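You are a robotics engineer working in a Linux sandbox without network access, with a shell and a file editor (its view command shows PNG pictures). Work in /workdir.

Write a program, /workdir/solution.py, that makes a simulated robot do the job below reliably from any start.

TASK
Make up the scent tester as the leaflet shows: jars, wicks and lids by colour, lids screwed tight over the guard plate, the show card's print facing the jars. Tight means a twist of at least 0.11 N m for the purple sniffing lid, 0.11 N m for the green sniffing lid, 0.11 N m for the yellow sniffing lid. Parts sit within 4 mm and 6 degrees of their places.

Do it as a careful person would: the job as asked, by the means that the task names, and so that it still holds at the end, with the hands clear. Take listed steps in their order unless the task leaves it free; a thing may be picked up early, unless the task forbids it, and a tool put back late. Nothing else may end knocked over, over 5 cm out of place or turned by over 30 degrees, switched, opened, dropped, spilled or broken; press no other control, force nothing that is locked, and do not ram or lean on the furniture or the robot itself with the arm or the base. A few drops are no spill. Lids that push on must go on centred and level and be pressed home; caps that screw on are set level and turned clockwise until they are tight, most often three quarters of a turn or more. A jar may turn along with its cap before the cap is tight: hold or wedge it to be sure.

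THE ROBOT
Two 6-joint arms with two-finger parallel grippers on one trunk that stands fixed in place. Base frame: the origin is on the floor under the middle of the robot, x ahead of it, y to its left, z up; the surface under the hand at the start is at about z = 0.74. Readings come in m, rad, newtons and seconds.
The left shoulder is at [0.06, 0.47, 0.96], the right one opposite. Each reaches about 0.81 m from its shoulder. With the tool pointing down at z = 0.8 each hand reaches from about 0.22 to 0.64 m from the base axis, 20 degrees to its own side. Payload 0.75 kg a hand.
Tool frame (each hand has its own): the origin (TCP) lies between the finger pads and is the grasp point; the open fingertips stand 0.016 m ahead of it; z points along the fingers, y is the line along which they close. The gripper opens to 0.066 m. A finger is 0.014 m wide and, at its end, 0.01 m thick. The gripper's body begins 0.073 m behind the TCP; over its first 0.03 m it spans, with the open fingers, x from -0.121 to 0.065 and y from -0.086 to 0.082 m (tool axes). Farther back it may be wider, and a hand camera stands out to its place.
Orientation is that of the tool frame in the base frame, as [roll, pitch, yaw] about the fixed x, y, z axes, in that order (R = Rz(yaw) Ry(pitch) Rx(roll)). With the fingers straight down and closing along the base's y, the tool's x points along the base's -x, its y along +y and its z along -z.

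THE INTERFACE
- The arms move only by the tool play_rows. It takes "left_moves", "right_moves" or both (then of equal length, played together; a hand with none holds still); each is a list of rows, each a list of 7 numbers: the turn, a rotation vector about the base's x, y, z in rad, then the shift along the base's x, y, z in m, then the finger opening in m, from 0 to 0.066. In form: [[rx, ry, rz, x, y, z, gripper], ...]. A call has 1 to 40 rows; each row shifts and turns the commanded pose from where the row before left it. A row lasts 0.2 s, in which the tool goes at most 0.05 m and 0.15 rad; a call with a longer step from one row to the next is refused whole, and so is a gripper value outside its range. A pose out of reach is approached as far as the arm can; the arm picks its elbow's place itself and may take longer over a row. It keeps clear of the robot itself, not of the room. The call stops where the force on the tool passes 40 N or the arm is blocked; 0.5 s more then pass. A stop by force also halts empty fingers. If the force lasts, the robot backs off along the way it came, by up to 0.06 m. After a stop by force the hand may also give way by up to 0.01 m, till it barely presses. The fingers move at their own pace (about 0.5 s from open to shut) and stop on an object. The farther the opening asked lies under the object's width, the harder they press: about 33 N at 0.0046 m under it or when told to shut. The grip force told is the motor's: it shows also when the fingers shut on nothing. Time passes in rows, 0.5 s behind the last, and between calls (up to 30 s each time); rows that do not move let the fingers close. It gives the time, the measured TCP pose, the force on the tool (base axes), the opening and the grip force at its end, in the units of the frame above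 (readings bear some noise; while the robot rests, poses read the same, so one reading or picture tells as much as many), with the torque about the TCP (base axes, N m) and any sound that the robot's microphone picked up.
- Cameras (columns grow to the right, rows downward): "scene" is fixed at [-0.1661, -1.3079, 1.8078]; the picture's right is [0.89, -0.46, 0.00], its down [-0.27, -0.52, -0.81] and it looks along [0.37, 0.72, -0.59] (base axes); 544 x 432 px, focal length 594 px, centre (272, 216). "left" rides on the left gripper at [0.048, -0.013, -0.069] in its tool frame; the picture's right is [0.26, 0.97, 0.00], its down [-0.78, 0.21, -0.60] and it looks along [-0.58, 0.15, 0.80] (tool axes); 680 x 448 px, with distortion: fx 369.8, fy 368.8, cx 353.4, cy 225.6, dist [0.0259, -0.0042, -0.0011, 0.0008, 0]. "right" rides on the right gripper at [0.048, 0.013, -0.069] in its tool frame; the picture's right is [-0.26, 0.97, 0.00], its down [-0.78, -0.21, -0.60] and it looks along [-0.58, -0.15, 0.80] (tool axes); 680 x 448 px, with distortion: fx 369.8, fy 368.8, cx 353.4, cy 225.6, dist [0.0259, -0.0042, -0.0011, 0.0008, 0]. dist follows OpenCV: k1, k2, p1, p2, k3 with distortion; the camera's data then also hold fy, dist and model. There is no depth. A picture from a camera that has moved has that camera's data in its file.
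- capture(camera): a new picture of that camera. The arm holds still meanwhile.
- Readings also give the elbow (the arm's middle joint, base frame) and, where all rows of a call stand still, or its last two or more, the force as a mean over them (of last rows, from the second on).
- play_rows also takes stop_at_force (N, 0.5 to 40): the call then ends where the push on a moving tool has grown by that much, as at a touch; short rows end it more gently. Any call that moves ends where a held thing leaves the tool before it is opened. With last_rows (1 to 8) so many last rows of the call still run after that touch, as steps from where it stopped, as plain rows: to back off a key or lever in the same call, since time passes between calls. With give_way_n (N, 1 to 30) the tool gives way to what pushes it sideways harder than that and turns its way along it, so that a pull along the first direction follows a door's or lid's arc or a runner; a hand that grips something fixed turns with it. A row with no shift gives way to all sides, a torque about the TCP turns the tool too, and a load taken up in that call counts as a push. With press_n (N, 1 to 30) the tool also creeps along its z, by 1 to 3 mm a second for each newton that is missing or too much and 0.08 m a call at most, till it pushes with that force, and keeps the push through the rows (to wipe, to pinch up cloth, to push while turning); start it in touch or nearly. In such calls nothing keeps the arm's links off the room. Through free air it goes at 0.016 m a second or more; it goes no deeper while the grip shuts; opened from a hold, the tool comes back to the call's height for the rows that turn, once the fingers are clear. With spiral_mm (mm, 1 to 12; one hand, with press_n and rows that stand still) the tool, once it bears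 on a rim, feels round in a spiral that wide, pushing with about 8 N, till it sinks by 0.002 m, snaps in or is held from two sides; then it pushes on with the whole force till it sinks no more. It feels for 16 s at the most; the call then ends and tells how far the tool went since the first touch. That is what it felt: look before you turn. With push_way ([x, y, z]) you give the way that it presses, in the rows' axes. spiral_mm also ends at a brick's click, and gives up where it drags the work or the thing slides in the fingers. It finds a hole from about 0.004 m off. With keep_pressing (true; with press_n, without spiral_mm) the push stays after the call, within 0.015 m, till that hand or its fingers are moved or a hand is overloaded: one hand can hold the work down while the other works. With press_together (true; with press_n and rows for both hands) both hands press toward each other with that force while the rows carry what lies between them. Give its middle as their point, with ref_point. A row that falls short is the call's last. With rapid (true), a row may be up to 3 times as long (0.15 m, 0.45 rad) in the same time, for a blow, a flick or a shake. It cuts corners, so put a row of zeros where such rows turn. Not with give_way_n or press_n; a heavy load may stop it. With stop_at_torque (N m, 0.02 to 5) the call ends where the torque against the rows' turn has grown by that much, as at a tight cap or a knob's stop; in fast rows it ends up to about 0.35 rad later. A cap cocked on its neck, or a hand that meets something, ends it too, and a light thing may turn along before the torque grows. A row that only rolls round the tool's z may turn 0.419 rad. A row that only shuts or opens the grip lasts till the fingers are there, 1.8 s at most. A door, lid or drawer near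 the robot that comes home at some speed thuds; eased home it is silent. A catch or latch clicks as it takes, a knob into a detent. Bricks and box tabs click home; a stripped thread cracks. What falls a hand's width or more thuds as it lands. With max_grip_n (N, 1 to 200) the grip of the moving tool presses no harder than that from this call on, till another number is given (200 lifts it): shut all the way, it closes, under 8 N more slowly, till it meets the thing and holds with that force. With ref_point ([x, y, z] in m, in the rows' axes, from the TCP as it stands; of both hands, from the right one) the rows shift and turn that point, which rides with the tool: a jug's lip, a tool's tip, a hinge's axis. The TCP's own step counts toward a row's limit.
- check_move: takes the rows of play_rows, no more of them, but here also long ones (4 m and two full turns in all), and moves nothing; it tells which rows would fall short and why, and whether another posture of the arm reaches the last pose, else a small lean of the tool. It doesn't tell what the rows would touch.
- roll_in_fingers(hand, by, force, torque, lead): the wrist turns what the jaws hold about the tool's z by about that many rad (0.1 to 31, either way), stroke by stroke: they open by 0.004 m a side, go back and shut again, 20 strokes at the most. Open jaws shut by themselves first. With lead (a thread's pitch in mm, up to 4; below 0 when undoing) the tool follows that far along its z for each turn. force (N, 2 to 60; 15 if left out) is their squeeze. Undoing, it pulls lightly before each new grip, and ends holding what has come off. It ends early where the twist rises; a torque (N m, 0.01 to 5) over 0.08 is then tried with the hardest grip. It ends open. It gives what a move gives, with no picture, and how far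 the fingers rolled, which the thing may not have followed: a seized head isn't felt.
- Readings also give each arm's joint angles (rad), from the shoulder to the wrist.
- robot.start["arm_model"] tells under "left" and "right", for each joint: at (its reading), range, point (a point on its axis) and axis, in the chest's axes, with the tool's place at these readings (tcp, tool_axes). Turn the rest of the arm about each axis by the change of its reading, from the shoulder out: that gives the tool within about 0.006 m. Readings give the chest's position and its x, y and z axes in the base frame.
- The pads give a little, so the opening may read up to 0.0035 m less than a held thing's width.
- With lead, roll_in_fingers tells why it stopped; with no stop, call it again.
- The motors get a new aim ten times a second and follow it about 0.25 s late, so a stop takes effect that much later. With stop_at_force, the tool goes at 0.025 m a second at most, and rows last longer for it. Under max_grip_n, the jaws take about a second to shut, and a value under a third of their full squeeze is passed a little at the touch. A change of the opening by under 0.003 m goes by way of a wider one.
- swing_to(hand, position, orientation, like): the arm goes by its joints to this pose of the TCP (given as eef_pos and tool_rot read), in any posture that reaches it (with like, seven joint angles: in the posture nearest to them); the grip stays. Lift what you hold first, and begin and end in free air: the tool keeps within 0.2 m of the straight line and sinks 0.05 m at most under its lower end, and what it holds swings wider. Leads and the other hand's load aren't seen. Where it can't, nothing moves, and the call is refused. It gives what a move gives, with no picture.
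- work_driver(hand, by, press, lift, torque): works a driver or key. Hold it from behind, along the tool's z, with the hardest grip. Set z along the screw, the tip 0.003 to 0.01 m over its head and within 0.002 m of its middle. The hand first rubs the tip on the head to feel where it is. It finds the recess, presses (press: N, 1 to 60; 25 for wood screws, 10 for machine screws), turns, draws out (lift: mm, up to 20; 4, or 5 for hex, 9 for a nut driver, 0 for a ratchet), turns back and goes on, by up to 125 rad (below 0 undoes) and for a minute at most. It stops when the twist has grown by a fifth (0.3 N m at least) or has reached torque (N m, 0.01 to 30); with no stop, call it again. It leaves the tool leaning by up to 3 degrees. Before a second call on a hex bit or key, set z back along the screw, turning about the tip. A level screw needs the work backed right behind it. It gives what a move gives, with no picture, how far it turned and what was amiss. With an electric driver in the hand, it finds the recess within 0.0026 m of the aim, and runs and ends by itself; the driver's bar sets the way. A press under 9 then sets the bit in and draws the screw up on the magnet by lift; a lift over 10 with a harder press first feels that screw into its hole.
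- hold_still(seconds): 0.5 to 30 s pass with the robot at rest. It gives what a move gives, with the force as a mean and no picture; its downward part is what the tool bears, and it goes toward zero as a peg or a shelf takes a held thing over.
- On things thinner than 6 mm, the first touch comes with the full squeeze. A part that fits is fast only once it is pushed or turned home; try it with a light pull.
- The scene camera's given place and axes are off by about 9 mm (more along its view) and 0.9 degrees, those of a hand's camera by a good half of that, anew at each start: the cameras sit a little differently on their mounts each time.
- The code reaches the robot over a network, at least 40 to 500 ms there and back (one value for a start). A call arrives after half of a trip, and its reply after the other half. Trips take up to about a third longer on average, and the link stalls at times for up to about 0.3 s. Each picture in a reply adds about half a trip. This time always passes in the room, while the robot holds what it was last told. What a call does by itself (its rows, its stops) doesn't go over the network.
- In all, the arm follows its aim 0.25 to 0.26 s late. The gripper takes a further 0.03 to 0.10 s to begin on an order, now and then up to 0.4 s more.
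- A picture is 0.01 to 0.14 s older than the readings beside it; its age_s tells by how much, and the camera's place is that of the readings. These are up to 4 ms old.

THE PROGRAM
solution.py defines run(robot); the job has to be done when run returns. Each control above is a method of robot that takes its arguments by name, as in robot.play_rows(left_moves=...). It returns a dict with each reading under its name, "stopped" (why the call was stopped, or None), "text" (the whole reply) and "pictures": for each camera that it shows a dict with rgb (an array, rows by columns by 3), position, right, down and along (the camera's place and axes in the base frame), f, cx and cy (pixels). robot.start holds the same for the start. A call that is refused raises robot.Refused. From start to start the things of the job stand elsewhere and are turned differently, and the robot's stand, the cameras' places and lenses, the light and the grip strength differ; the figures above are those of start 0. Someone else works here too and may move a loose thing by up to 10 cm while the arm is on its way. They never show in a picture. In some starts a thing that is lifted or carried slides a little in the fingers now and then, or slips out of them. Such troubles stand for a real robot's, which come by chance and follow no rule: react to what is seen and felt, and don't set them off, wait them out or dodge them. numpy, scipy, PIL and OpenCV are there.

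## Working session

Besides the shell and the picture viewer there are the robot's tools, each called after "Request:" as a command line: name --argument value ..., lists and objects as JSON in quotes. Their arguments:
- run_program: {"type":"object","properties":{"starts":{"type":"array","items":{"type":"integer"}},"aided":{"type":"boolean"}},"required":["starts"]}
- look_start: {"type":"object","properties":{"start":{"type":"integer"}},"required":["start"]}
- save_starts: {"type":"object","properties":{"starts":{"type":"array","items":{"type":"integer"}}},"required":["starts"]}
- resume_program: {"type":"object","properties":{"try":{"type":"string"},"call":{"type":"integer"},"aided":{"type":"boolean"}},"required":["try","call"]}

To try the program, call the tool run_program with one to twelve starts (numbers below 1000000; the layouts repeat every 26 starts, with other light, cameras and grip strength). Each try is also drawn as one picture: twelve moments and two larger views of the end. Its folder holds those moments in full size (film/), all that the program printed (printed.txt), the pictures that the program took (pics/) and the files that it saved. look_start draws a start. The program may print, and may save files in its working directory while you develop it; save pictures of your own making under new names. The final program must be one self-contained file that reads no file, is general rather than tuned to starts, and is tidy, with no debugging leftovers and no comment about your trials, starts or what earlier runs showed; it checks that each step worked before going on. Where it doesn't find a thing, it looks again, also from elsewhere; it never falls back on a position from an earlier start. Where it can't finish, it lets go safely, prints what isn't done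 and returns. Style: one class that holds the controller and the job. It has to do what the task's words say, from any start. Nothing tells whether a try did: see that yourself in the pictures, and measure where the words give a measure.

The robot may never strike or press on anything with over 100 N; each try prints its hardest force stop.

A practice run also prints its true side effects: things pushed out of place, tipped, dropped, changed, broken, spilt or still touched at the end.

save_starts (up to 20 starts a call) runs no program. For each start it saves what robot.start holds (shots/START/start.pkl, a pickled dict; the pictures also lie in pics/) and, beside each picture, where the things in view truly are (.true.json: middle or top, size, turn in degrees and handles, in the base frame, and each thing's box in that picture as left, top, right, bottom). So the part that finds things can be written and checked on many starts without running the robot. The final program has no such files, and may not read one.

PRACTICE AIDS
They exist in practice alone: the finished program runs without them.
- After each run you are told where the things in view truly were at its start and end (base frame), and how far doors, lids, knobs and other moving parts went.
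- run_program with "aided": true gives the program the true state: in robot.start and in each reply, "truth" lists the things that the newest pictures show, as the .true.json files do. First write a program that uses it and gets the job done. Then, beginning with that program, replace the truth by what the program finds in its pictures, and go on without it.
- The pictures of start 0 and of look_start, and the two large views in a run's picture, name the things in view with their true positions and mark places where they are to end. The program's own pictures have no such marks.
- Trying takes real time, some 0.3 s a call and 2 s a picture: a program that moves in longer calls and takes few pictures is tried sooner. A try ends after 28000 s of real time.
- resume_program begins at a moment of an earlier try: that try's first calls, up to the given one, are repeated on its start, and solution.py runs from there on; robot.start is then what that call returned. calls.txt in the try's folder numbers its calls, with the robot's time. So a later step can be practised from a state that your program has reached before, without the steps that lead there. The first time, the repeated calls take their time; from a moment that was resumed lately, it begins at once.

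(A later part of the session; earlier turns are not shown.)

```bash
cd /workdir/dev; cat src/a_geom.py src/b_shapes.py
```

```text
"""Makes up the scent tester: jars, wicks, guard plate, lids and show card.

Both arms first calibrate themselves on the tester base. Every part is then found, picked,
measured in the fingers, set in its place and checked by the two hand cameras.
Lengths are in metres, angles in radians, poses are 4 x 4 matrices in the base frame.
"""
from contextlib import suppress
from functools import lru_cache, partial
from itertools import product
from types import SimpleNamespace as Record

import cv2
import numpy as np
from scipy.ndimage import gaussian_filter1d
from scipy.spatial import ConvexHull, cKDTree
from scipy.spatial.transform import Rotation

MM = 0.001
DEG = np.pi / 180
TABLE = 0.74
HANDS = ("left", "right")
OTHER = {"left": "right", "right": "left"}
OPEN = 0.066
BACK_OFF = 0.05     # the straight way of the tool to a thing and from it
HOVER = 0.008       # how far over its place a thing is lined up
DETOUR = 2.0        # the cost of a change of grasp on a thing's way
BLIND = 5.0         # the cost of a grasp that hides the base from the hand's camera
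FULL_GRIP = 200     # N; no limit
LID_GRIP = 15       # N; the fingers slip on a tight lid well before its thread is harmed
TIGHT = 0.3         # N m at the wrist: the 0.11 that is asked, the wrist's own friction and a margin
UP = np.array([0.0, 0.0, 1.0])
inv = np.linalg.inv
norm = np.linalg.norm


# ---------------------------------------------------------------- poses

def shift(x=0.0, y=0.0, z=0.0):
    """Translation; like turn, it takes arrays and then gives a stack of poses."""
    xyz = np.stack(np.broadcast_arrays(x, y, z), -1)
    pose = np.tile(np.eye(4), xyz.shape[:-1] + (1, 1))
    pose[..., :3, 3] = xyz
    return pose


def turn(axis, angle):
    i, j = {"x": (1, 2), "y": (2, 0), "z": (0, 1)}[axis]
    pose = np.tile(np.eye(4), np.shape(angle) + (1, 1))
    pose[..., i, i] = pose[..., j, j] = np.cos(angle)
    pose[..., j, i] = np.sin(angle)
    pose[..., i, j] = -np.sin(angle)
    return pose


def motion(step):
    """Pose from a rotation vector and a translation."""
    pose = shift(*np.moveaxis(step[..., 3:], -1, 0))
    pose[..., :3, :3] = Rotation.from_rotvec(step[..., :3].reshape(-1, 3)).as_matrix().reshape(*step.shape[:-1], 3, 3)
    return pose


def as_step(pose):
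    vector = Rotation.from_matrix(pose[..., :3, :3].reshape(-1, 3, 3)).as_rotvec().reshape(*pose.shape[:-2], 3)
    return np.concatenate([vector, pose[..., :3, 3]], -1)


def difference(goal, pose):
    """Turn and shift, in base axes, that lead from pose to goal."""
    step = as_step(goal @ inv(pose))
    step[..., 3:] = goal[..., :3, 3] - pose[..., :3, 3]
    return step


def stepped(pose, step):
    """The pose that a turn and shift, in base axes, lead to."""
    result = motion(step) @ pose
    result[..., :3, 3] = pose[..., :3, 3] + step[..., 3:]
    return result


def apply(pose, points):
    return np.asarray(points) @ np.swapaxes(pose[..., :3, :3], -1, -2) + pose[..., None, :3, 3]


def heading(pose):
    return np.arctan2(-pose[0, 1], pose[1, 1])


def footing(pose, height=None):
    """The upright frame at a pose's origin, or at another height."""
    return shift(*pose[:2, 3], pose[2, 3] if height is None else height) @ turn("z", heading(pose))


def about(point, pose):
    """A motion that is carried out about a point, in base axes."""
    return shift(*point) @ pose @ shift(*-np.asarray(point))


def grid(*axes):
    return [a.ravel() for a in np.meshgrid(*axes, indexing="ij")]


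def pointing_down(azimuth, tilt):
    """Tool orientation with the camera looking along azimuth and the fingers tilted that way."""
    return turn("z", azimuth) @ turn("y", np.pi - np.asarray(tilt))


def backed_off(tool, distance=BACK_OFF, rise=1.0):
    """The tool drawn back from its work, along its fingers and upward."""
    way = rise * UP - tool[..., :3, 2]
    return shift(*np.moveaxis(distance * way / norm(way, axis=-1, keepdims=True), -1, 0)) @ tool


# ---------------------------------------------------------------- the arms

SIDE = {"left": 1.0, "right": -1.0}
UPPER_ARM, ELBOW_BEND = np.hypot(0.3, 0.06), np.arctan2(0.06, 0.3)
FOREARM, HAND_LENGTH = 0.3, 0.1997
JOINT_LOW = np.array([-2.1, -1.66, ELBOW_BEND + 0.32, -2.1, 0.19, -2.96])
JOINT_HIGH = np.array([2.1, 1.2, 2.76, 2.1, 2.16, 2.96])
JOINT_EASE = np.array([1.2, 1.5, 3, 5, 5.5, 5.5]) * 1e-3  # smaller moves need less lead
JOINT_STILL = np.array([1.2, 4, 3, 2, 1.5, 4]) * 1e-3     # moves too small to be worth making
JOINT_STRIDE = np.array([8, 4, 8, 12, 15, 20]) * 1e-3     # the size of an easy correction
JIGGLE = np.array([8, 0, 0, 0, 13, 20]) * 1e-3            # swings that circle the tool by about 2 mm
LEEWAY = np.array([10, 10, 5, 0.3, 0.3, 1]) * 1e-3        # errors of the tool that weigh alike
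BIAS_LIMIT = np.array([0.02] * 3 + [0.008] * 3)           # how far a command may be trimmed
CALIBRATION_SPREAD = np.array([0.01] * 3 + [0.005] * 3 + [0.04] * 6 + [0.02] * 3 + [0.007] * 3)
SIGHTING_NOISE = np.array([0.002] * 3 + [0.0003] * 3)


def shoulder(hand):
    return shift(0.06, 0.47 * SIDE[hand], 0.96)


def parking(hand):
    return shift(0.25, 0.42 * SIDE[hand], 1.02) @ pointing_down(0, 0)


def forward(hand, joints):
    """Tool pose relative to the shoulder."""
    q, s = np.moveaxis(joints, -1, 0), -SIDE[hand]
    return (turn("z", s * q[0]) @ turn("y", q[1] + ELBOW_BEND) @ shift(z=UPPER_ARM)
            @ turn("y", q[2] - ELBOW_BEND) @ shift(z=FOREARM) @ turn("z", s * q[3])
            @ turn("y", q[4]) @ turn("z", s * q[5]) @ shift(z=HAND_LENGTH))


def inverse(hand, pose):
    """Joints for a tool pose relative to the shoulder; out of reach, the elbow comes out straight."""
    s = -SIDE[hand]
    x, y, z = np.moveaxis(pose[..., :3, 3] - HAND_LENGTH * pose[..., :3, 2], -1, 0)
    cosine = (x * x + y * y + z * z - UPPER_ARM ** 2 - FOREARM ** 2) / (2 * UPPER_ARM * FOREARM)
    elbow, waist = np.arccos(np.clip(cosine, -1, 1)), np.arctan2(y, x)
    lean = np.arctan2(np.hypot(x, y), z) - np.arctan2(FOREARM * np.sin(elbow), UPPER_ARM + FOREARM * np.cos(elbow))
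    wrist = turn("y", -lean - elbow) @ turn("z", -waist) @ pose
    return np.stack([s * waist, lean - ELBOW_BEND, elbow + ELBOW_BEND,
                     s * np.arctan2(wrist[..., 1, 2], wrist[..., 0, 2]), np.arccos(np.clip(wrist[..., 2, 2], -1, 1)),
                     s * np.arctan2(wrist[..., 2, 1], -wrist[..., 2, 0])], -1)


def lags(joints):
    """How far the joints rest from their aims: by a sag, and by friction's play either way of it."""
    _, lean, elbow, _, wrist, _ = joints
    load = UPPER_ARM * np.sin(lean + ELBOW_BEND) + FOREARM * np.sin(lean + elbow) + 0.06 * np.sin(lean + elbow + wrist)
    return np.array([[0.5, 61.5 * load - 5, 6.5, -0.5, 1.5, 0.5], [3, 32.5 * load + 5, 5, 2.5, 4.5, 5]]) * 1e-3


def aimed(mount, orientation, target, distance):
    """Tool pose in which the camera sees a target at a distance, just clear of the fingertips."""
    sight = mount @ turn("x", 0.2) @ shift(z=distance)
    return shift(*target) @ shift(*np.moveaxis(-(orientation @ sight)[..., :3, 3], -1, 0)) @ orientation


def joint_margin(joints):
    return np.minimum(joints - JOINT_LOW, JOINT_HIGH - joints).min(-1)


def azimuth_from(hand, point):
    return np.arctan2(*(point - shoulder(hand)[:3, 3])[1::-1])


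def read_tool(reply, hand):
    pose = shift(*reply[hand + "_eef_pos"])
    pose[:3, :3] = Rotation.from_euler("xyz", reply[hand + "_tool_rot"]).as_matrix()
    return pose


def read_camera(picture):
    pose = shift(*picture["position"])
    axes = np.array([picture["right"], picture["down"], picture["along"]]).T
    pose[:3, :3] = Rotation.from_matrix(axes).as_matrix()
    return pose


# ---------------------------------------------------------------- shapes (sizes in mm, origin under the middle)

COLOURS = ("purple", "green", "yellow")
POCKET_X = dict(zip(COLOURS, (-66, 0, 66)))
POCKET_Y, POCKET_FLOOR, BASE_TOP = -10, 11.7, 28
SLOT_Y, SLOT_FLOOR = 58, 12
JAR_SHOULDER, JAR_TOP, JAR_BORE = 43, 60.8, 11.4
RIM = POCKET_FLOOR + JAR_TOP
THREAD_START, THREAD_END, THREAD_PITCH = 66.7, 61, 2.8
CARD_IN_HOLDER = 6
ROUND = 24      # the symmetry that stands for a round thing


def ring(half_x, half_y, z, corner=0.0, middle=(0, 0)):
    """Counter-clockwise corners of a rounded rectangle."""
    arc = np.linspace(0, np.pi / 2, 8 if corner > 5 else 3 if corner else 1)
    points = [(middle[0] + sx * (half_x - corner) + corner * np.cos(a + k * np.pi / 2),
               middle[1] + sy * (half_y - corner) + corner * np.sin(a + k * np.pi / 2), z)
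              for k, (sx, sy) in enumerate([(1, 1), (-1, 1), (-1, -1), (1, -1)]) for a in arc]
    return np.array(points) * MM


def block(half_x, half_y, low, high, corner=0.0, bevel=0.0, place=np.eye(4)):
    """An upright rounded box or cylinder, with its corners and bounding planes."""
    inner = max(corner - bevel, 0.0)
    corners = apply(place, np.vstack([ring(half_x, half_y, z, corner) for z in (low + bevel, high - bevel)]
                                     + [ring(half_x - bevel, half_y - bevel, z, inner) for z in (low, high)]))
    corners = np.unique(corners.round(7), axis=0)
    hull = ConvexHull(corners)
    return Record(corners=corners, hull=hull, planes=np.unique(hull.equations.round(5), axis=0), corner=corner * MM,
                  frame=inv(place @ shift(z=(low + high) / 2 * MM)), half=np.array([half_x, half_y, (high - low) / 2]) * MM)


def edge(start, end, inward, front, back, colour, piece=0):
    """Samples of an edge that shows to an eye before the plane front and behind the plane back.

    Its colour, or else the brighter side, lies inward."""
    length = norm(end - start)
    count = int(length / 0.003) + 1 if length > 0.0015 else 0
    return [(start + (end - start) * (k + 0.5) / count, (end - start) / length, inward, front, back, colour, piece)
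            for k in range(count)]


def outline(pieces, colour):
    samples = []
    for index, piece in enumerate(pieces):
        hull = piece.hull
        for face, (corners, neighbours) in enumerate(zip(hull.simplices, hull.neighbors)):
            for k, other in enumerate(neighbours):
                front, back = hull.equations[[face, other], :3]
                if front @ back < 0.9999:
                    samples += edge(*hull.points[np.delete(corners, k)], -front - back, front, back, colour, index)
    return samples


def border(points, colour, inside=True, slopes=(-9, 9), piece=0):
    """Edges of a level ring; each shows while the eye lies outward of it by a slope within slopes."""
    samples = []
    for start, end in zip(points, np.roll(points, -1, 0)):
        outward = np.cross(end - start, UP) / max(norm(end - start), 1e-9)
        samples += edge(start, end, -outward if inside else outward,
                        outward - slopes[0] * UP, outward - slopes[1] * UP, colour, piece)
    return samples


def probes(colour, weight, xs, ys, zs):
    """Points that should (weight above 0) or should not show a colour."""
    return colour, weight, np.stack(grid(xs, ys, zs), -1) * MM


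def filling(pieces, colour):
    """Probes just under the surface of a plainly coloured thing."""
    points = []
    for piece in pieces:
        half, corner = piece.half / MM - 2, max(piece.corner / MM - 2, 0)
        points += [apply(inv(piece.frame), ring(*half[:2], z, corner)[::4 if corner > 5 else 1]) for z in (-half[2], 0, half[2])]
    return [(colour, 1.0, np.vstack(points))]


def shape(pieces, edges=(), fill=(), symmetry=1, cell=8, face=None):
    """symmetry: how many turns about z look alike; cell: the step of a coarse search; face: the side to look at."""
    names = ("point", "tangent", "inward", "front", "back", "colour", "piece")
    edges = Record(**{name: np.array(column) for name, column in zip(names, zip(*edges))})
    corners = np.vstack([piece.corners for piece in pieces])
    return Record(pieces=pieces, edges=edges, fill=fill, symmetry=symmetry, cell=cell * MM, face=face, corners=corners,
                  alike=turn("z", np.arange(symmetry) * 2 * np.pi / symmetry))


def base_shape():
    rim = ring(99, 65, BASE_TOP)
    edges = border(rim, "pale", slopes=(-9, 0)) + border(ring(98.5, 64.5, BASE_TOP), "bright", slopes=(0.3, 9))
    edges += border(ring(82, 3.05, BASE_TOP, middle=(0, SLOT_Y)), "bright", False, (0.9, 9))
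    edges += border(ring(81, 2, 26.4, middle=(0, SLOT_Y)), "bright", False, (-9, 0.3))
    fill = [probes("pale", 1.5, (-90, -33, 33, 90), (-35, 5, 45), [BASE_TOP]),
            probes("pale", -0.4, (-70, 0, 70), (-95, 95), [14]), probes("pale", -0.4, (-125, 125), (-40, 0, 40), [14])]
    for colour, x in POCKET_X.items():
        middle = (x, POCKET_Y)
        edges += border(ring(27, 9, BASE_TOP, middle=(x, -53)), colour)
        edges += border(ring(22.5, 22.5, BASE_TOP, middle=middle), "bright", False, (1.2, 9))
        edges += border(ring(20.6, 20.6, 25.8, middle=middle), "bright", False, (0.05, 0.6))
        edges += border(ring(20.6, 20.6, 25.8, middle=middle), "bright", False, (-9, -0.25))
        edges += border(ring(20.6, 20.6, POCKET_FLOOR, middle=middle), "bright", True, (-2, -0.25))
        fill.append(probes(colour, 1.0, (x - 21, x - 7, x + 7, x + 21), (-57, -49), [BASE_TOP]))
    return shape([block(99, 65, 0, BASE_TOP)], edges, fill)


def jar_shape(colour):
    pieces = [block(20, 20, 0, JAR_SHOULDER, 1.6, 0.5), block(14.7, 14.7, JAR_SHOULDER, JAR_TOP, 14.7, 0.3)]
    bore = border(ring(JAR_BORE, JAR_BORE, JAR_TOP, JAR_BORE), "plain", False, piece=1)
    return shape(pieces, outline(pieces, colour) + bore, filling(pieces, colour), 4, 7)


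def round_shape(colour, radius, height, bevel):
    pieces = [block(radius, radius, 0, height, radius, bevel)]
    return shape(pieces, outline(pieces, colour), filling(pieces, colour), ROUND, 4)


def plate_shape():
    edges = border(ring(95, 24.5, 14), "plain")
    for x in POCKET_X.values():
        edges += border(ring(16, 16, 14, 16, (x, 0)), "plain", False)
    fill = [probes("grey", 1.0, (-89, -42, -24, 24, 42, 89), (-18, 0, 18), [14]),
            probes("grey", -0.5, (-70, -62, -4, 4, 62, 70), (-4, 4), [14]),
            probes("grey", -0.3, (-80, -40, 0, 40, 80), (-32, 32), [14]), probes("grey", -0.2, (-103, 103), (-12, 12), [14])]
    return shape([block(95, 24.5, 0, 14)], edges, fill, 2, face=UP)


def card_shape():
    """The print faces -y; the back is blank and the rim is white."""
    ahead = np.array([0, -1.0, 0])
    front = np.array([(-80, -1.5, 110), (-80, -1.5, 0), (80, -1.5, 0), (80, -1.5, 110), (-80, -1.5, 110)]) * MM
    back = front - 3 * MM * ahead
    edges = edge(*front[3:], -ahead, UP, ahead, "bright") + edge(*back[3:], ahead, UP, -UP, "bright")
    for corners, normal, colour in ((front, ahead, "teal"), (back[:4], -ahead, "blank")):
        for start, end in zip(corners, corners[1:]):
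            edges += edge(start, end, np.cross(ahead, end - start), normal, -normal, colour)
    fill = [probes("teal", 1.0, (-75, -40, 0, 40, 75), [0], (25, 50, 105)),
            probes("teal", -0.3, (-87, 87), [0], (30, 65, 100)), probes("teal", -0.3, (-60, 0, 60), [0], (10, 117))]
    return shape([block(80, 1.5, 0, 110)], edges, fill, face=ahead)


def leaflet_shape():
    """A board that leans back, toward +y, from its foot."""
    lean = turn("x", -30 * DEG)
    along = (-205, -195, -180, -100, 0, 100, 180, 195, 205)
    colour, weight, face = probes("pale", 1.0, along, [0], (8, 16, 26))
    fill = [(colour, weight, apply(lean, face)), probes("table", 1.0, along, (-6, -14), [0]),
            probes("table", 0.3, (-218, 218), (-6, 3), [0])]
    pieces = [block(210, 1.5, 0, 305, place=lean)]
    return shape(pieces, outline(pieces, "plain"), fill)


def neighbour_shape():
    """The room that the next work place takes up, toward +y: its goods and its own leaflet."""
    return shape([block(300, 200, 0, 65, place=shift(y=0.2)),
                  block(1.5, 200, 0, 305, place=shift(0.18, 0.25) @ turn("y", 30 * DEG))])


# Cuts through a finger: z, half width, inner and outer face beyond half the opening.
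FINGER = [(17, 6, 0.3, 2.7), (-41, 22, 5, 24), (-47, 28, 5, 24.5), (-52, 30, 6, 25), (-72, 24, 7, 25)]
# Boxes of the gripper's body as x, y and z ranges: rail, camera, spare camera, its stalk, wrist.
BODY = [(-38, 30, -78, 78, -108, -72), (28, 65, -26, 26, -96, -68), (-121, -76, -33, 33, -138, -94),
        (-76, -25, -20, 20, -138, -112), (-34, 30, -36, 36, -225, -108)]


def finger_corners(opening):
    cuts = [[np.array([(sx * width, side * (opening / 2 / MM + y), z) for sx in (-1, 1) for y in faces]) * MM
             for z, width, *faces in FINGER] for side in (-1, 1)]
    return [np.vstack(pair) for finger in cuts for pair in zip(finger, finger[1:])]


def body_corners():
    return [np.stack(grid(box[0:2], box[2:4], box[4:6]), -1) * MM for box in BODY]


@lru_cache(maxsize=None)
def hand_points(opening):
    """Points all over the hand, each with the room that it needs beyond its own place."""
    cuts = [[np.interp(-z, [-cut[0] for cut in FINGER], column) for column in zip(*FINGER)]
            for z in (17, 8, -3, -15, -28, -41, -52, -70)]
    points = [(sx * width, side * (opening / 2 / MM + y), z, max(0, -z / 20))
              for z, width, *faces in cuts for y in faces for sx in (-1, 0, 1) for side in (-1, 1)]
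    for box in BODY:
        axes = [np.linspace(low, high, int((high - low) / 26) + 2) for low, high in zip(box[::2], box[1::2])]
        points += list(zip(*grid(*axes, [6])))
    return np.array(points) * MM


def clearance(points, pose, pieces):
    """Distance of points from a thing, below 0 inside it."""
    distance = np.inf
    for piece in pieces:
        local = abs(apply(piece.frame @ inv(pose), points)) - piece.half
        flat = local[..., :2] + piece.corner
        side = norm(np.maximum(flat, 0), axis=-1) + np.minimum(flat.max(-1), 0) - piece.corner
        outside = np.hypot(np.maximum(side, 0), np.maximum(local[..., 2], 0))
        distance = np.minimum(distance, outside + np.minimum(np.maximum(side, local[..., 2]), 0))
    return distance


def pierces(eye, points, piece, limit, margin):
    """Which rays from the eye, followed up to limit times the way to their points, pass within a margin of a piece."""
    start = piece.planes[:, :3] @ eye + piece.planes[:, 3] - margin
    closing = (eye - points) @ piece.planes[:, :3].T
    cut = start / np.where(abs(closing) < 1e-9, 1e-9, closing)
    enter = np.where(closing > -1e-9, cut, 0).max(1)
    return np.maximum(enter, 0) < np.where(closing <= -1e-9, cut, limit).min(1, initial=limit)


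# ---------------------------------------------------------------- the things and the ways to hold them

PINCH = 11 * MM     # how far ahead of the TCP the pads bear
TILTS = np.arange(-30, 53, 7.5) * DEG


def grasps(form, z, width, opening, xs=(0,), y=0, azimuths=(0,), cost=0.0, skews=(0,), easy_skew=5, easy_x=60, lying=False):
    """Tool poses, in a thing's frame, that pinch it at a place from above, as it stands or as it lies on its side.

    Grasps of one family are the same but for the thing's symmetry, or for a skew of the fingers
    that the thing gives in to when it is lifted."""
    copy, x, azimuth, tilt, skew = grid(range(form.symmetry), xs, azimuths, TILTS, skews)
    lift = 3 * abs(np.sin(tilt)) + (opening / 2 - 4) * abs(np.sin(skew * DEG)) * (1 if z < 12 else 0.6 * lying)
    place = form.alike[copy] @ shift(x * MM, y * MM, z * MM) @ turn("y", -np.pi / 2 * lying) @ shift(z=lift * MM)
    hand = pointing_down(azimuth * DEG, tilt) @ shift(z=-PINCH)
    room = clearance(apply(place @ hand, np.vstack(body_corners()) * (1, 0, 1)), np.eye(4), form.pieces).min(1)
    return dict(pick=place @ turn("x", skew * DEG) @ hand, held=place @ hand,
                family=np.c_[x, 0 * x + y, 0 * x + z, azimuth, tilt], square=skew == 0,
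                cost=np.where(room > 3 * MM, cost + (tilt / 0.55) ** 2 + (x / easy_x) ** 2 + (skew / easy_skew) ** 2, np.inf),
                width=np.full(len(x), width * MM), opening=np.full(len(x), opening * MM))


def make_things():
    """All things by name; the parts stand in the order of the leaflet."""
    things = {}

    def add(name, colour, form, holds=(), home=(0, 0, 0), meets=0, let_go=None, rests=(np.eye(4),)):
        """home: where a part ends on the base; meets, let_go: its height as it first touches there, and as it is let go.

        rests: the ways in which it may lie on the table."""
        sets = [grasps(form, **hold) for hold in holds]
        table = Record(**{key: np.concatenate([one[key] for one in sets]) for key in sets[0]}) if sets else None
        if sets:
            table.family = np.unique(table.family, axis=0, return_inverse=True)[1].ravel()
            squares = np.flatnonzero(table.square)
            table.members = squares[np.argsort(table.family[squares], kind="stable")].reshape(-1, form.symmetry)
        let_go = let_go or home[2]
        things[name] = Record(name=name, kind=name.split()[-1], colour=colour, shape=form, grasps=table, rests=rests,
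                              home=shift(*np.array(home) * MM), drop=(let_go - home[2]) * MM, guide=(meets - let_go) * MM,
                              pose=None, seat=None, origin=None, missed_at=None, misses=0, turned=0.0, tight=False)

    def toppled(radius, height):
        return np.eye(4), shift(z=radius * MM) @ turn("y", np.pi / 2) @ shift(z=-height / 2 * MM)
    add("base", "pale", base_shape())
    add("leaflet", "pale", leaflet_shape())
    add("holder", "wood", shape([block(90, 30, 0, 6), block(86, 9, 6, 24)]))
    for hand in HANDS:
        add(hand + " neighbour", "any", neighbour_shape())
    for colour, x in POCKET_X.items():
        holds = [dict(z=29, width=40, opening=54), dict(z=52, width=29.4, opening=46, azimuths=range(0, 90, 15), cost=2.5),
                 dict(z=27, width=40, opening=62, azimuths=(0, 180), cost=3.0, skews=range(-30, 31, 10), easy_skew=15, lying=True)]
        add(colour + " jar", colour, jar_shape(colour), holds, (x, POCKET_Y, POCKET_FLOOR), BASE_TOP, rests=toppled(20, JAR_TOP))
    for colour, x in POCKET_X.items():
        holds = [dict(z=37, width=19, opening=36), dict(z=24, width=19, opening=27, xs=[-3], azimuths=(0, 180), cost=3.0, lying=True)]
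        add(colour + " wick", colour, round_shape(colour, 9.5, 42.4, 1), holds, (x, POCKET_Y, 27.2), RIM, RIM - 27, toppled(9.5, 42.4))
    holds = [dict(z=9.5, width=49, opening=64, xs=range(-45, 46, 15)),
             dict(z=9, width=8.5, opening=19, xs=(-66, 0, 66), y=20.2, azimuths=(0, 180), cost=1.0, skews=range(-30, 1, 5), easy_skew=25)]
    add("plate", "grey", plate_shape(), holds, (0, POCKET_Y, 45), RIM - 9.6)
    for colour, x in POCKET_X.items():
        holds = [dict(z=9.5, width=39, opening=54)]
        add(colour + " lid", colour, round_shape(colour, 19.3, 15.8, 0.3), holds, (x, POCKET_Y, THREAD_END), RIM + 1, THREAD_START)
    holds = [dict(z=91, width=3, opening=24, xs=range(-66, 67, 11), azimuths=(0, 180), skews=range(-12, 13, 3), easy_x=28)]
    add("card", "teal", card_shape(), holds, (0, SLOT_Y, SLOT_FLOOR), BASE_TOP, rests=[shift(z=CARD_IN_HOLDER * MM)])
    return things
```

```bash
cd /workdir/dev; cat src/g_plan.py
```

```text
    # ------------------------------------------------------------ planning

    def hand_cloud(self, hand):
        return apply(self.tool(hand), hand_points(round(self.arms[hand].opening, 3))[:, :3])

    def droop(self, hand):
        """How far a corner of a card that is held off its middle would sink if it swung in the fingers."""
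        arm = self.arms[hand]
        return 1.2 * abs((inv(arm.grip) @ shift(z=PINCH))[0, 3]) if arm.held.kind == "card" else 0.0

    def moving_points(self, hand):
        arm = self.arms[hand]
        points = hand_points(round(max(arm.opening, arm.width), 3))
        if arm.held:
            form = arm.held.shape
            load = apply(arm.grip, np.vstack([form.corners[::1 + len(form.corners) // 40], form.edges.point[::12]]))
            if self.droop(hand) > 5 * MM:
                load = np.vstack([load, load - self.droop(hand) * self.tool(hand)[2, :3]])
            points = np.vstack([points, np.c_[load, np.zeros(len(load))]])
        return points

    def gaps(self, tools, points, ignored, other_hand=None):
        """For each tool pose, the room between its points and the table, each thing and the other hand."""
        cloud, margin = apply(tools, points[:, :3]), 0.045
        obstacles = [(apply(thing.pose, thing.shape.corners), partial(clearance, pose=thing.pose, pieces=thing.shape.pieces))
                     for thing in self.others(ignored)]
        if other_hand is not None:
            obstacles.append((other_hand, lambda near: cKDTree(other_hand).query(near)[0] - 0.012))
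        gaps = np.full((len(tools), len(obstacles) + 1), margin - points[:, 3].max())
        gaps[:, 0] = (cloud[..., 2] - TABLE - points[:, 3]).min(1)
        lowest, highest = cloud.min(0), cloud.max(0)
        for column, (corners, distance) in enumerate(obstacles, 1):
            low, high = corners.min(0) - margin, corners.max(0) + margin
            some = np.flatnonzero(((highest > low) & (lowest < high)).all(1))
            rows, near = np.nonzero(((cloud[:, some] > low) & (cloud[:, some] < high)).all(2))
            if len(rows):
                np.minimum.at(gaps[:, column], rows, distance(cloud[rows, some[near]]) - points[some[near], 3])
        return gaps

    def strain(self, hand, tools):
        """How awkward tool poses are for an arm; infinite where it can't reach them."""
        joints = self.joints_for(hand, tools)
        margin = joint_margin(joints)
        return np.where(margin > 0, 0.12 / (abs(margin) + 0.04) + 0.12 * joints[..., 3] ** 2 + 0.06 * joints[..., 5] ** 2, np.inf)

    def grasp_cost(self, hand, thing, tools, opening):
        """The cost of holding a thing with these tool poses, with the ways there and away."""
        cost = self.strain(hand, tools)
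        for away in (backed_off(tools), shift(z=thing.guide + 1.5 * HOVER) @ tools):
            cost[joint_margin(self.joints_for(hand, away)) < -0.02] = np.inf
        rows = np.flatnonzero(np.isfinite(cost))
        for part in np.array_split(rows, len(rows) // 200 + 1) if len(rows) else []:
            gaps = np.minimum(*(self.gaps(backed_off(tools[part], back), hand_points(round(opening, 3)), thing)
                                for back in (0, 0.6 * BACK_OFF)))
            crowding = ((0.011 - gaps[:, 1:]).clip(0) / 0.006) ** 2
            cost[part] += np.where(gaps.min(1) > 0.5 * MM, crowding.sum(1), np.inf)
        return cost

    def holds(self, hand, thing):
        """The ways in which a hand can hold a thing: a row of tool poses for each family of grasps."""
        table = thing.grasps
        first = table.members[:, 0]
        return Record(hand=hand, tools=table.held[table.members], opening=table.opening[first], cost=table.cost[first], grasp=first)

    def present_hold(self, hand):
        arm = self.arms[hand]
        return Record(hand=hand, tools=arm.held.shape.alike[None] @ inv(arm.grip), opening=np.array([arm.opening + 0.012]),
                      cost=np.zeros(1), grasp=[None])

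    def picks(self, hand, thing):
        """The holds, each with its best grasp on the thing as it lies, and that one's cost."""
        table, holds = thing.grasps, self.holds(hand, thing)
        pose = shift(z=max(TABLE - apply(thing.pose, thing.shape.corners)[:, 2].min(), 0)) @ thing.pose
        cost = table.cost.copy()
        for opening in set(table.opening):
            rows = table.opening == opening
            cost[rows] += self.grasp_cost(hand, thing, pose @ table.pick[rows], opening)
        order = np.lexsort((cost, table.family))
        holds.grasp = order[np.unique(table.family[order], return_index=True)[1]]
        holds.cost = cost[holds.grasp]
        return holds

    def holding_costs(self, thing, pose, holds):
        """What each tool pose of the holds costs on the thing at a pose."""
        cost = np.full(holds.tools.shape[:2], np.inf)
        for opening in set(holds.opening):
            rows = (holds.opening == opening) & np.isfinite(holds.cost)
            tools = pose @ holds.tools[rows].reshape(-1, 4, 4)
            cost[rows] = self.grasp_cost(holds.hand, thing, tools, opening).reshape(-1, cost.shape[1]) if rows.any() else 0
        return cost

    def placing_costs(self, thing, holds):
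        """The same at a part's place, where the camera should look down on the base, and a lid needs room for a first twist."""
        goal = self.goal(thing)
        cost = self.holding_costs(thing, goal, holds)
        if thing.kind == "lid":
            cost += np.minimum(np.roll(cost, 2, 1), 5)
        cameras = shift(z=thing.guide + HOVER) @ goal @ holds.tools @ self.arms[holds.hand].mount
        x, y, z = np.moveaxis(apply(inv(cameras) @ self.base.pose, self.base.shape.edges.point[::8]), -1, 0)
        shown = ((abs(x) < 0.85 * z) & (y > -0.58 * z) & (y < -0.28 * z)).sum(-1)
        return cost + BLIND * (1 - shown / 25).clip(0) + 20 * (0.6 + holds.tools[..., 2, 2]).clip(0)

    @staticmethod
    def cheapest(legs, price):
        """The plan that goes straight, with the hold that costs least once price is added."""
        costs, holds = min(((holds.cost + price(holds).min(1), holds) for holds in legs), key=lambda option: option[0].min())
        return Record(cost=costs.min(), hand=holds.hand, grasp=holds.grasp[costs.argmin()], stop=None, taker=None)

    def free_places(self, thing, lying=False):
        """Places on the table where a thing can be set down between two holds, and how cramped each is."""
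        form, step = thing.shape, 0.04 if lying else 0.02
        yaws = np.arange(0, 2 * np.pi / (1 if lying else form.symmetry), np.pi / (12 if thing.kind == "plate" else 6))
        x, y, yaw = grid(np.arange(0.3, 0.7, step), np.arange(-0.4, 0.4, step), yaws)
        poses = shift(x, y, TABLE) @ turn("z", yaw) @ (thing.rests[1] if lying else np.eye(4))
        sides = ConvexHull(np.vstack([self.table_top, apply(self.base.pose, self.base.shape.corners)[:, :2]])).equations
        beyond = (apply(poses, form.corners[::1 + len(form.corners) // 40])[..., :2] @ sides[:, :2].T + sides[:, 2]).max((1, 2))
        poses, beyond = poses[beyond < 0.015], beyond[beyond < 0.015]
        points = apply(poses, form.edges.point[::4])
        room = np.min([clearance(points, other.pose, other.shape.pieces).min(1) for other in self.others(thing)], 0)
        cramped = 20 * (0.045 - room).clip(0) + 150 * (0.02 - room).clip(0) + 100 * beyond.clip(0)
        return poses[room > 0.009], cramped[room > 0.009]

    def plan_by_table(self, thing, firsts, seconds, best, lying=False):
        """Improves on the best plan, if it can, by a stop on the table between a first and a second hold."""
        stops, cramped = self.free_places(thing, lying)
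        least = cramped + DETOUR
        for legs in (firsts, seconds) if len(stops) else ():
            least = least + np.min([(holds.cost + self.strain(holds.hand, stops[:, None, None] @ holds.tools).min(2)).min(1)
                                    for holds in legs], 0)
        for count, stop in enumerate(np.argsort(least)[:120]):
            if best.cost <= least[stop] + 0.05 * count:
                break
            plan, onward = (self.cheapest(legs, partial(self.holding_costs, thing, stops[stop])) for legs in (firsts, seconds))
            plan.cost, plan.stop = plan.cost + onward.cost + cramped[stop] + DETOUR, stops[stop]
            best = min(best, plan, key=lambda plan: plan.cost)
        return best

    def shared_room(self, thing, giving, taking):
        """The room that two hands leave each other as one comes to a thing and the other leaves it."""
        points, distances = hand_points(OPEN), np.array([[0], [BACK_OFF / 2], [BACK_OFF]])
        return min(self.gaps(backed_off(moving, distances), points, thing, apply(still, points[:, :3])).min()
                   for moving, still in ((giving, taking), (taking, giving)))

    def plan_by_air(self, thing, firsts, seconds, best):
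        """Improves on the best plan, if it can, by passing the thing from one hand to the other."""
        x, y, yaw = grid((0.36, 0.42), (-0.06, 0, 0.06), np.arange(0, 2 * np.pi, np.pi / 6))
        stops = shift(x, y, TABLE + 0.1) @ turn("z", yaw)
        for giver in firsts:
            taker = next(holds for holds in seconds if holds.hand != giver.hand)
            giving, taking = (holds.cost + self.strain(holds.hand, stops[:, None] @ holds.tools[:, 0]) for holds in (giver, taker))
            costs = giving[:, :, None] + taking[:, None] + DETOUR
            apart = norm(giver.tools[:, None, 0, :3, 3] - taker.tools[:, 0, :3, 3], axis=2) > 0.1
            totals = np.where(apart, costs.min(0), np.inf)
            for given, taken in zip(*np.unravel_index(totals.argsort(None)[:1500], totals.shape)):
                if totals[given, taken] >= best.cost:
                    break
                stop = stops[costs[:, given, taken].argmin()]
                tool = stop @ taker.tools[taken]
                room = self.shared_room(thing, stop @ giver.tools[given, 0], tool[0])
                cost = totals[given, taken] + (max(0.03 - room, 0) / 0.01) ** 2
                if room > 0.01 and cost < best.cost and np.isfinite(self.grasp_cost(taker.hand, thing, tool, OPEN)[0]):
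                    best = Record(cost=cost, hand=giver.hand, grasp=giver.grasp[given], stop=stop, taker=taker.grasp[taken])
        return best

    def plan(self, thing):
        """The hand and the grasp that take a part home, or to a stop on its way where it is grasped anew.

        A toppled part may first have to be laid down another way round. With no way at all, the cost is infinite."""
        holder = self.holder_of(thing)
        firsts = [self.present_hold(holder)] if holder else [self.picks(hand, thing) for hand in HANDS]
        seconds = [self.holds(hand, thing) for hand in HANDS]
        for holds in seconds:
            holds.cost = holds.cost + self.placing_costs(thing, holds).min(1)
        best = self.cheapest(firsts, partial(self.placing_costs, thing))
        best.cost += thing.misses ** 2 if holder else 0
        if best.cost > sum(min(holds.cost.min() for holds in legs) for legs in (firsts, seconds)) + DETOUR + 1:
            best = (self.plan_by_air if thing.kind == "card" else self.plan_by_table)(thing, firsts, seconds, best)
        if np.isinf(best.cost) and len(thing.rests) > 1:
            for holds in seconds:
                holds.cost = np.where(holds.tools[:, 0, 2, 2] < -0.55, np.minimum(holds.cost, 4 * DETOUR), holds.cost)
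            best = self.plan_by_table(thing, firsts, seconds, best, lying=True)
        return best

    def plan_stroke(self, lid):
        """The hand that best turns a lid, and its tool poses through one clockwise stroke, from the lid's foot."""
        options = []
        for hand, tilt in product(HANDS, TILTS[(TILTS >= 0) & (TILTS < 0.7)]):
            azimuths = azimuth_from(hand, lid.pose[:3, 3]) + np.arange(2.5, -2.55, -0.1)
            stroke = shift(z=(10.5 + 3 * np.sin(tilt)) * MM) @ pointing_down(azimuths, tilt) @ shift(z=-PINCH)
            cost = self.grasp_cost(hand, lid, shift(*(self.base.pose @ lid.home)[:3, 3]) @ stroke, 0.056)
            bounds = np.flatnonzero(np.diff(np.r_[0, cost < 1.6, 0])).reshape(-1, 2)
            options += [(40 / (end - start - 1) + (tilt / 0.45) ** 2 + cost[start:end].mean(), hand, stroke[start:end])
                        for start, end in bounds if end - start > 5]
        if not options:
            raise RuntimeError(f"no hand has room to turn the {lid.name}")
        return min(options, key=lambda option: option[0])[1:]

    def plan_onlooker(self, hand, thing, descent=0.0):
        """A tool pose from which a free hand sees the face of a thing that the other one is to lower by a descent."""
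        target, other = thing.pose[:3, 3] + (0.015 - descent) * UP, self.hand_cloud(OTHER[hand])
        tools = self.viewpoints(hand, target, (0.24, 0.28, 0.32))
        tools = tools[self.gaps(tools, hand_points(OPEN), None, np.vstack([other, other - descent * UP])).min(1) > 0.03]
        if not len(tools):
            raise RuntimeError(f"the {hand} hand has no room to look at the {thing.name}")
        sight = (tools @ self.arms[hand].mount)[:, :3, 3] - target
        distance = norm(sight, axis=1)
        facing = sight @ thing.pose[:3, :3] @ thing.shape.face / distance
        merit = np.minimum(abs(facing), 0.6) + 0.1 * (facing > 0) - abs(sight[:, 2] / distance - 0.65) - 1.5 * distance
        return tools[(merit - 0.1 * self.strain(hand, tools)).argmax()]
```

```bash
cd /workdir/dev; cat src/h_handle.py
```

```text
    # ------------------------------------------------------------ handling

    def goal(self, part):
        """Where a part is let go."""
        return self.base.pose @ part.home @ shift(z=part.drop)

    def is_home(self, part):
        """Tells whether a part sits in its place; a lid may still have to be screwed down."""
        if part.seat is None:
            return False
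        errors = difference(part.seat, part.home @ part.shape.alike)
        error = errors[abs(errors[:, 2]).argmin()]
        askew = norm(error[:2] if part.shape.symmetry == ROUND else error[:3])
        height = error[5] - np.clip(error[5], 0, part.drop if part.kind == "lid" else 0)
        return norm(error[3:5]) < 3.5 * MM and abs(height) < 3 * MM and (askew < 5.5 * DEG or part.kind == "wick")

    def take_hold(self, hand, thing, grip, width):
        arm = self.arms[hand]
        if not self.holder_of(thing):
            thing.origin = thing.pose
        arm.held, arm.grip, arm.gripped = thing, grip, min(arm.opening, width - MM)
        thing.seat, thing.missed_at, thing.misses, thing.turned, thing.tight = None, None, 0, 0.0, False

    def grasp(self, hand, thing, grasp):
        """Goes to a thing, measuring it on the way, and shuts the fingers on it."""
        arm, table = self.arms[hand], thing.grasps
        pinch, planned = (0, 0, PINCH), thing.pose
        spread = (OTHER_EYE if self.holder_of(thing) else RELEASED if thing.seat is not None
                  else IN_HOLDER if thing.kind == "card" else NEAR)
        arm.width = OPEN
        self.travel(hand, backed_off(thing.pose @ table.pick[grasp]))
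        for distance in (0.022, 0.0):
            view = self.look(hand)
            self.sight(thing, view, spread)
            self.watch(view)
            if norm(difference(thing.pose, planned) * (1, 1, 1, 15, 15, 15)) > 0.15:
                raise RuntimeError(f"the {thing.name} has moved")
            arm.width = table.opening[grasp]
            goal = backed_off(thing.pose @ table.pick[grasp], distance)
            self.slide(hand, backed_off(goal, MM))
            self.settle(hand, goal, pinch, 1.2 * MM, 2 * MM + distance / 10, 3)
        self.fingers(hand, 0.0)
        if not -4.5 * MM < arm.opening - table.width[grasp] < 4 * MM or arm.opening < 0.5 * MM:
            raise RuntimeError(f"the fingers did not shut on the {thing.name}")
        self.take_hold(hand, thing, inv(table.held[grasp]), table.width[grasp])

    def lift(self, hand):
        """Lifts what the hand has taken hold of, and sees how it hangs."""
        self.slide(hand, shift(z=0.06 if self.arms[hand].held.kind == "card" else 0.035) @ self.tool(hand))
        if self.droop(hand) > 0.02:
            self.travel(hand, shift(z=self.droop(hand) - 0.01) @ self.tool(hand))
        self.measure_held(hand, [self.look(hand)])

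    def pick(self, hand, thing, grasp):
        self.park(OTHER[hand])
        self.grasp(hand, thing, grasp)
        self.lift(hand)

    def release(self, hand):
        """Lets go and draws back."""
        arm = self.arms[hand]
        self.relax(hand)
        arm.held = None
        self.fingers(hand, min(arm.opening + (0.009 if 0.005 < arm.opening < 0.012 else 0.016), OPEN))
        self.withdraw(hand)

    def withdraw(self, hand):
        """Draws the hand back, by a way that the other hand leaves free, and opens it."""
        tool, other = self.tool(hand), cKDTree(self.hand_cloud(OTHER[hand]))
        ways = [backed_off(tool, np.array([[0.008], [0.018], [0.033], [BACK_OFF]]), rise) for rise in (1, 0.4, 0)]
        way = max(ways, key=lambda way: min(other.query(apply(way, hand_points(OPEN)[:, :3]))[0].min(), 0.03))
        self.follow(hand, self.joints_for(hand, way), 0.012)
        self.fingers(hand, OPEN)

    def set_down(self, hand, place):
        """Lets the held thing go at a place; where the hand can't do so, at a free one, or else where it came from."""
        arm, thing, hold = self.arms[hand], self.arms[hand].held, self.present_hold(hand)
        places, cramped = self.free_places(thing)
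        order = np.argsort(cramped + self.strain(hand, places[:, None] @ hold.tools[0]).min(1))
        for place in [place, *places[order[:40]]]:
            costs = self.holding_costs(thing, place, hold)[0]
            if np.isfinite(costs.min()):
                place = place @ thing.shape.alike[costs.argmin()]
                break
        else:
            place = thing.origin
            if joint_margin(self.joints_for(hand, place @ inv(arm.grip))) < -0.06:
                raise RuntimeError(f"there is no room to set the {thing.name} down")
        self.park(OTHER[hand])
        self.travel(hand, shift(z=0.03) @ place @ inv(arm.grip))
        view = self.look(hand)
        self.watch(view)
        with suppress(RuntimeError):
            self.measure_held(hand, [view])
        home = place @ inv(arm.grip)
        self.settle(hand, shift(z=1.5 * HOVER) @ home, arm.grip[:3, 3], 2 * MM)
        self.slide(hand, shift(z=-0.003) @ home, pace=0.005, free=False)
        rested = shift(*thing.pose[:2, 3] - place[:2, 3]) @ place
        self.release(hand)
        thing.pose = rested
        self.sight(thing, self.look(hand))

    def hand_over(self, hand, plan):
        """Passes the held thing to the other hand, which first has a look at it."""
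        thing, taker = self.arms[hand].held, OTHER[hand]
        self.park(taker)
        self.travel(hand, plan.stop @ inv(self.arms[hand].grip))
        self.travel(taker, self.plan_onlooker(taker, thing))
        views = [self.look(hand), self.look(taker)]
        self.measure_held(hand, views)
        self.sight(thing, views[1], OTHER_EYE)
        if self.shared_room(thing, self.tool(hand), thing.pose @ thing.grasps.pick[plan.taker]) < 0.006:
            raise RuntimeError(f"the {thing.name} hangs so that the hands would meet")
        self.grasp(taker, thing, plan.taker)
        self.release(hand)
        self.park(hand)
        self.measure_held(taker, [self.look(taker)])

    def line_up(self, hand, spin, hover):
        """Holds the thing over its place, measuring both anew till they agree. Gives the tool's pose at home.

        The holding hand sees the card edge-on, so the other one looks on, while the card is well clear of the slot."""
        arm, thing = self.arms[hand], self.arms[hand].held
        for _ in range(4):
            view, grip = self.look(hand), arm.grip
            self.sight(self.base, view)
            if thing.kind != "card":
                self.measure_held(hand, [view])
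            elif hover > HOVER:
                self.measure_held(hand, [view, self.second_view(OTHER[hand])])
            else:
                self.sight(thing, view, ACROSS_FINGERS)
            if norm(difference(arm.grip, grip)[:3]) > 8 * DEG:
                raise RuntimeError(f"the {thing.name} has swung in the fingers")
            home = self.goal(thing) @ spin @ inv(arm.grip)
            above = shift(z=thing.guide + hover) @ home
            error = self.error(hand, above, arm.grip[:3, 3])
            if norm(error[3:]) > 0.025:
                self.slide(hand, above)
            precision = 1.5 if hover > HOVER else 1.0 if thing.kind in ("jar", "wick") else 0.65
            self.settle(hand, above, arm.grip[:3, 3], precision * MM, tries=5)
            if norm(error[3:5]) < hover / 4 and abs(error[5]) < 0.7 * hover and norm(error[:3]) < 1.5 * DEG:
                break
        return home

    def height_over(self, hand, home):
        return -self.error(hand, home, self.arms[hand].grip[:3, 3])[5]

    def jiggle(self, hand, home):
        """Circles the foot of a held thing that bears on a rim, while its aim goes a little deeper and toward home."""
        arm = self.arms[hand]
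        x, y, _ = 1.5 * self.error(hand, home, arm.grip[:3, 3])[3:].clip(-2 * MM, 2 * MM)
        slope = self.slopes(hand, arm.joints, arm.grip[:3, 3]) / LEEWAY[:, None]
        change = np.linalg.solve(slope.T @ slope + np.diag(JOINT_STRIDE ** -2.0), slope.T @ ((0, 0, 0, x, y, -1.3 * MM) / LEEWAY))
        share = np.linspace(0, 1, 21)[1:, None]
        swings = np.sin(2 * np.pi * (share * (2.5, 0, 0, 0, 2.5, 1.5) + (0, 0, 0, 0, 0.25, 0))) * JIGGLE
        self.play(hand, arm.aim + np.minimum(2 * share, 1) * change + np.sqrt(np.sin(np.pi * share).clip(0)) * swings, rest=1)

    def sink(self, hand, home, height, limit):
        """Lowers the held thing gently toward a height over home; tells whether it gets under limit."""
        self.slide(hand, shift(z=height) @ home, pace=0.005, free=False)
        for _ in range(3):
            if self.height_over(hand, home) > limit:
                self.jiggle(hand, home)
        return self.height_over(hand, home) <= limit

    def lower(self, hand, home):
        """Sinks the held thing into its place, and starts a lid on its thread; tells whether it got there."""
        thing = self.arms[hand].held
        entries = {"lid": [(3.5, 2.2)], "card": [(3.5, 2.2), (8, 5)]}.get(thing.kind, [(6, 3.3), (10, 6)])
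        if not all(self.sink(hand, home, thing.guide - depth * MM, thing.guide - least * MM) for depth, least in entries):
            return False
        if thing.kind == "lid":
            self.sink(hand, home, -MM, 3 * MM)
            turns = about(self.goal(thing)[:3, 3], turn("z", np.linspace(0, -0.5, 5)[1:]))
            self.follow(hand, self.joints_for(hand, shift(z=-2 * MM) @ turns @ home), free=False)
            thing.turned = 0.5
            return True
        return (self.sink(hand, home, -2 * MM, 4 * MM)
                and (self.height_over(hand, home) < 2 * MM or self.sink(hand, home, -6 * MM, 2.5 * MM)))

    def fit_in(self, hand):
        """Sets the held part in its place, lets go and checks that it sits there."""
        arm, thing = self.arms[hand], self.arms[hand].held
        spin = thing.shape.alike[self.placing_costs(thing, self.present_hold(hand)).argmin()]
        self.park(OTHER[hand])
        self.travel(hand, shift(z=thing.guide + 2.5 * HOVER + self.droop(hand)) @ self.goal(thing) @ spin @ inv(arm.grip))
        if thing.kind == "card":
            self.travel(OTHER[hand], self.plan_onlooker(OTHER[hand], thing, self.droop(hand)))
            self.line_up(hand, spin, 2.5 * HOVER)
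        thing.misses += 1
        home = self.line_up(hand, spin, HOVER)
        if not self.lower(hand, home):
            self.slide(hand, shift(z=thing.guide + HOVER - self.height_over(hand, home)) @ self.tool(hand))
            raise RuntimeError(f"the {thing.name} won't go into its place")
        self.release(hand)
        thing.seat = thing.home @ shift(z=thing.drop if thing.kind == "lid" else 0) @ spin
        self.check_seat(OTHER[hand] if thing.kind == "card" else hand, thing)

    def check_seat(self, hand, part, spread=RELEASED):
        """Makes sure that a part sits in its place. Of a lid, the height is measured as well."""
        self.put(self.base, self.base.pose)
        view, seat = self.look(hand), part.seat
        self.sight(self.base, view, OTHER_EYE if part.kind == "card" else NEAR)
        if part.kind == "lid" or self.fit(part, [view], part.pose, SEATED).share < 0.75:
            self.sight(part, view, spread)
        if not self.is_home(part):
            raise RuntimeError(f"the {part.name} doesn't sit right")
        if part.kind != "lid":
            self.put(part, self.base.pose @ seat)

    # ------------------------------------------------------------ screwing

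    def wrist_torque(self, hand):
        """The torque against a clockwise turn, as the last joint's motor feels it."""
        return -np.dot(self.reply[hand + "_moment"], self.tool(hand)[:3, 2])

    def along_thread(self, lid, stroke, way):
        """The tool poses of a stroke as the lid sinks (way 1) or rises (way -1) on its thread."""
        turned = np.clip(lid.turned + way * 0.1 * np.arange(len(stroke)), 0, 4 * np.pi)
        x, y, z = self.goal(lid)[:3, 3]
        return shift(x, y, z - turned / (2 * np.pi) * THREAD_PITCH * MM) @ stroke[::way]

    def grip_lid(self, hand, lid, tool, force):
        arm = self.arms[hand]
        arm.width = 0.056
        if norm(self.error(hand, tool)[3:]) > 0.008:
            self.slide(hand, backed_off(tool, MM))
        self.settle(hand, tool, (0, 0, PINCH), 1.0 * MM, 1.5 * MM)
        self.fingers(hand, 0.0, force)
        if abs(arm.opening - lid.grasps.width[0]) > 3 * MM:
            raise RuntimeError(f"the fingers did not shut on the {lid.name}")

    def wind_back(self, hand, tools):
        """Lets go of a lid and goes back through the tool poses that have turned it."""
        self.relax(hand)
        self.fingers(hand, 0.056)
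        if len(tools):
            self.follow(hand, self.joints_for(hand, shift(z=2 * MM) @ tools[::-1]))

    def screw(self, lid):
        """Turns a lid clockwise, stroke by stroke, till two fresh holds in a row meet the twist of a tight lid."""
        hand, stroke = self.plan_stroke(lid)
        firm = 0
        self.park(OTHER[hand])
        self.travel(hand, backed_off(shift(*lid.pose[:3, 3]) @ stroke[0], 0.03))
        while firm < 2 and lid.turned < 4 * 2 * np.pi:
            self.check_seat(hand, lid, ON_THREAD)
            tools = self.along_thread(lid, stroke, 1)
            self.grip_lid(hand, lid, tools[0], LID_GRIP + np.clip(2 * (lid.turned - 4.5 * np.pi), 0, 12))
            done, met = 0, False
            while done < len(tools) - 1 and not met:
                part = tools[done + 1:done + (2 if firm and done < 6 else 4 if lid.turned > 3.5 * np.pi else 10)]
                self.follow(hand, self.joints_for(hand, shift(z=-MM) @ part), free=False)
                done, lid.turned, met = done + len(part), lid.turned + 0.1 * len(part), self.wrist_torque(hand) > TIGHT
            firm = firm + 1 if met else 0
            self.wind_back(hand, tools[:done if firm < 2 else 0])
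        self.withdraw(hand)
        self.check_seat(hand, lid, ON_THREAD)
        lid.tight = firm == 2 and lid.seat[2, 3] < (THREAD_END + 2.5) * MM
        if not lid.tight:
            self.unscrew(lid)
            raise RuntimeError(f"the {lid.name} has not run down tight on its thread")

    def unscrew(self, lid):
        """Turns a lid back off its thread and lifts it, so that it can be set on anew."""
        hand, stroke = self.plan_stroke(lid)
        lid.turned = min(lid.turned, 4.5 * np.pi)
        self.park(OTHER[hand])
        self.travel(hand, backed_off(shift(*lid.pose[:3, 3]) @ stroke[-1], 0.03))
        while True:
            self.sight(self.base, self.look(hand))
            tools = self.along_thread(lid, stroke, -1)
            self.grip_lid(hand, lid, tools[0], FULL_GRIP)
            self.follow(hand, self.joints_for(hand, shift(z=2 * MM) @ tools[1:]), free=False)
            lid.turned -= 0.1 * (len(tools) - 1)
            if lid.turned < -0.5:
                break
            self.wind_back(hand, tools[:-1])
        self.take_hold(hand, lid, inv(tools[-1]) @ self.goal(lid), lid.grasps.width[0])
        self.lift(hand)

    # ------------------------------------------------------------ the job

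    def is_done(self, part):
        return self.is_home(part) and (part.tight or part.kind != "lid")

    def advance(self, part):
        """Takes the next step toward a part's being done."""
        if self.unsurveyed or self.base.pose is None or part.pose is None:
            self.survey()
            if part.pose is None or self.base.pose is None:
                raise RuntimeError(f"the {(part if part.pose is None else self.base).name} is nowhere to be seen")
        elif self.is_home(part):
            self.screw(part)
        elif part.turned and part.seat is not None and norm((part.seat - part.home)[:2, 3]) < 6 * MM:
            self.unscrew(part)
        else:
            self.carry(part)

    def carry(self, part):
        """Takes the next step of a part's way to its place."""
        plan, holder = self.plan(part), self.holder_of(part)
        if np.isinf(plan.cost):
            self.unsurveyed = True
            if holder:
                self.set_down(holder, part.origin)
            raise RuntimeError(f"no way was found to take the {part.name} to its place")
        if not holder:
            self.pick(plan.hand, part, plan.grasp)
        elif plan.stop is None:
            self.fit_in(holder)
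        elif plan.taker is None:
            self.set_down(holder, plan.stop)
        else:
            self.hand_over(holder, plan)

    def recover(self):
        """After a hitch: notes what has left the fingers, and gets the hands clear of the things."""
        for hand, arm in self.arms.items():
            if self.has_lost_hold(hand):
                arm.held.missed_at, arm.held.pose = arm.held.pose[:2, 3], None
                arm.held, self.unsurveyed = None, True
            if arm.held and self.tool(hand)[2, 3] < 0.95:
                self.slide(hand, shift(z=0.03) @ self.tool(hand))
            elif not arm.held and self.tool(hand)[2, 3] < 0.95:
                self.release(hand)
            elif not arm.held and arm.width < OPEN:
                self.fingers(hand, OPEN)

    def persist(self, step, finished, patience):
        """Repeats a step till finished says so, recovering from so many hitches at most; tells whether it came to that."""
        for _ in range(3 * patience):
            if finished() or patience == 0:
                break
            try:
                if self.shaken:
                    self.shaken = False
                    self.recover()
                step()
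            except (RuntimeError, self.robot.Refused) as hitch:
                print(f"Hitch: {hitch}.")
                patience, self.shaken = patience - 1, True
        return finished()

    def retire(self, hand):
        if self.arms[hand].held:
            self.set_down(hand, self.arms[hand].held.origin)
        self.park(hand)

    def run(self):
        ready = self.persist(self.calibrate, lambda: self.calibrated, 3)
        for part in self.parts:
            ready = ready and self.persist(partial(self.advance, part), partial(self.is_done, part), 10)
        for hand in HANDS:
            self.persist(partial(self.retire, hand), partial(self.is_parked, hand), 3)
        undone = [part.name for part in self.parts if not self.is_done(part)]
        print("Not done: " + ", ".join(undone) + "." if undone else "The scent tester is made up.")


def run(robot):
    ScentTester(robot).run()
```

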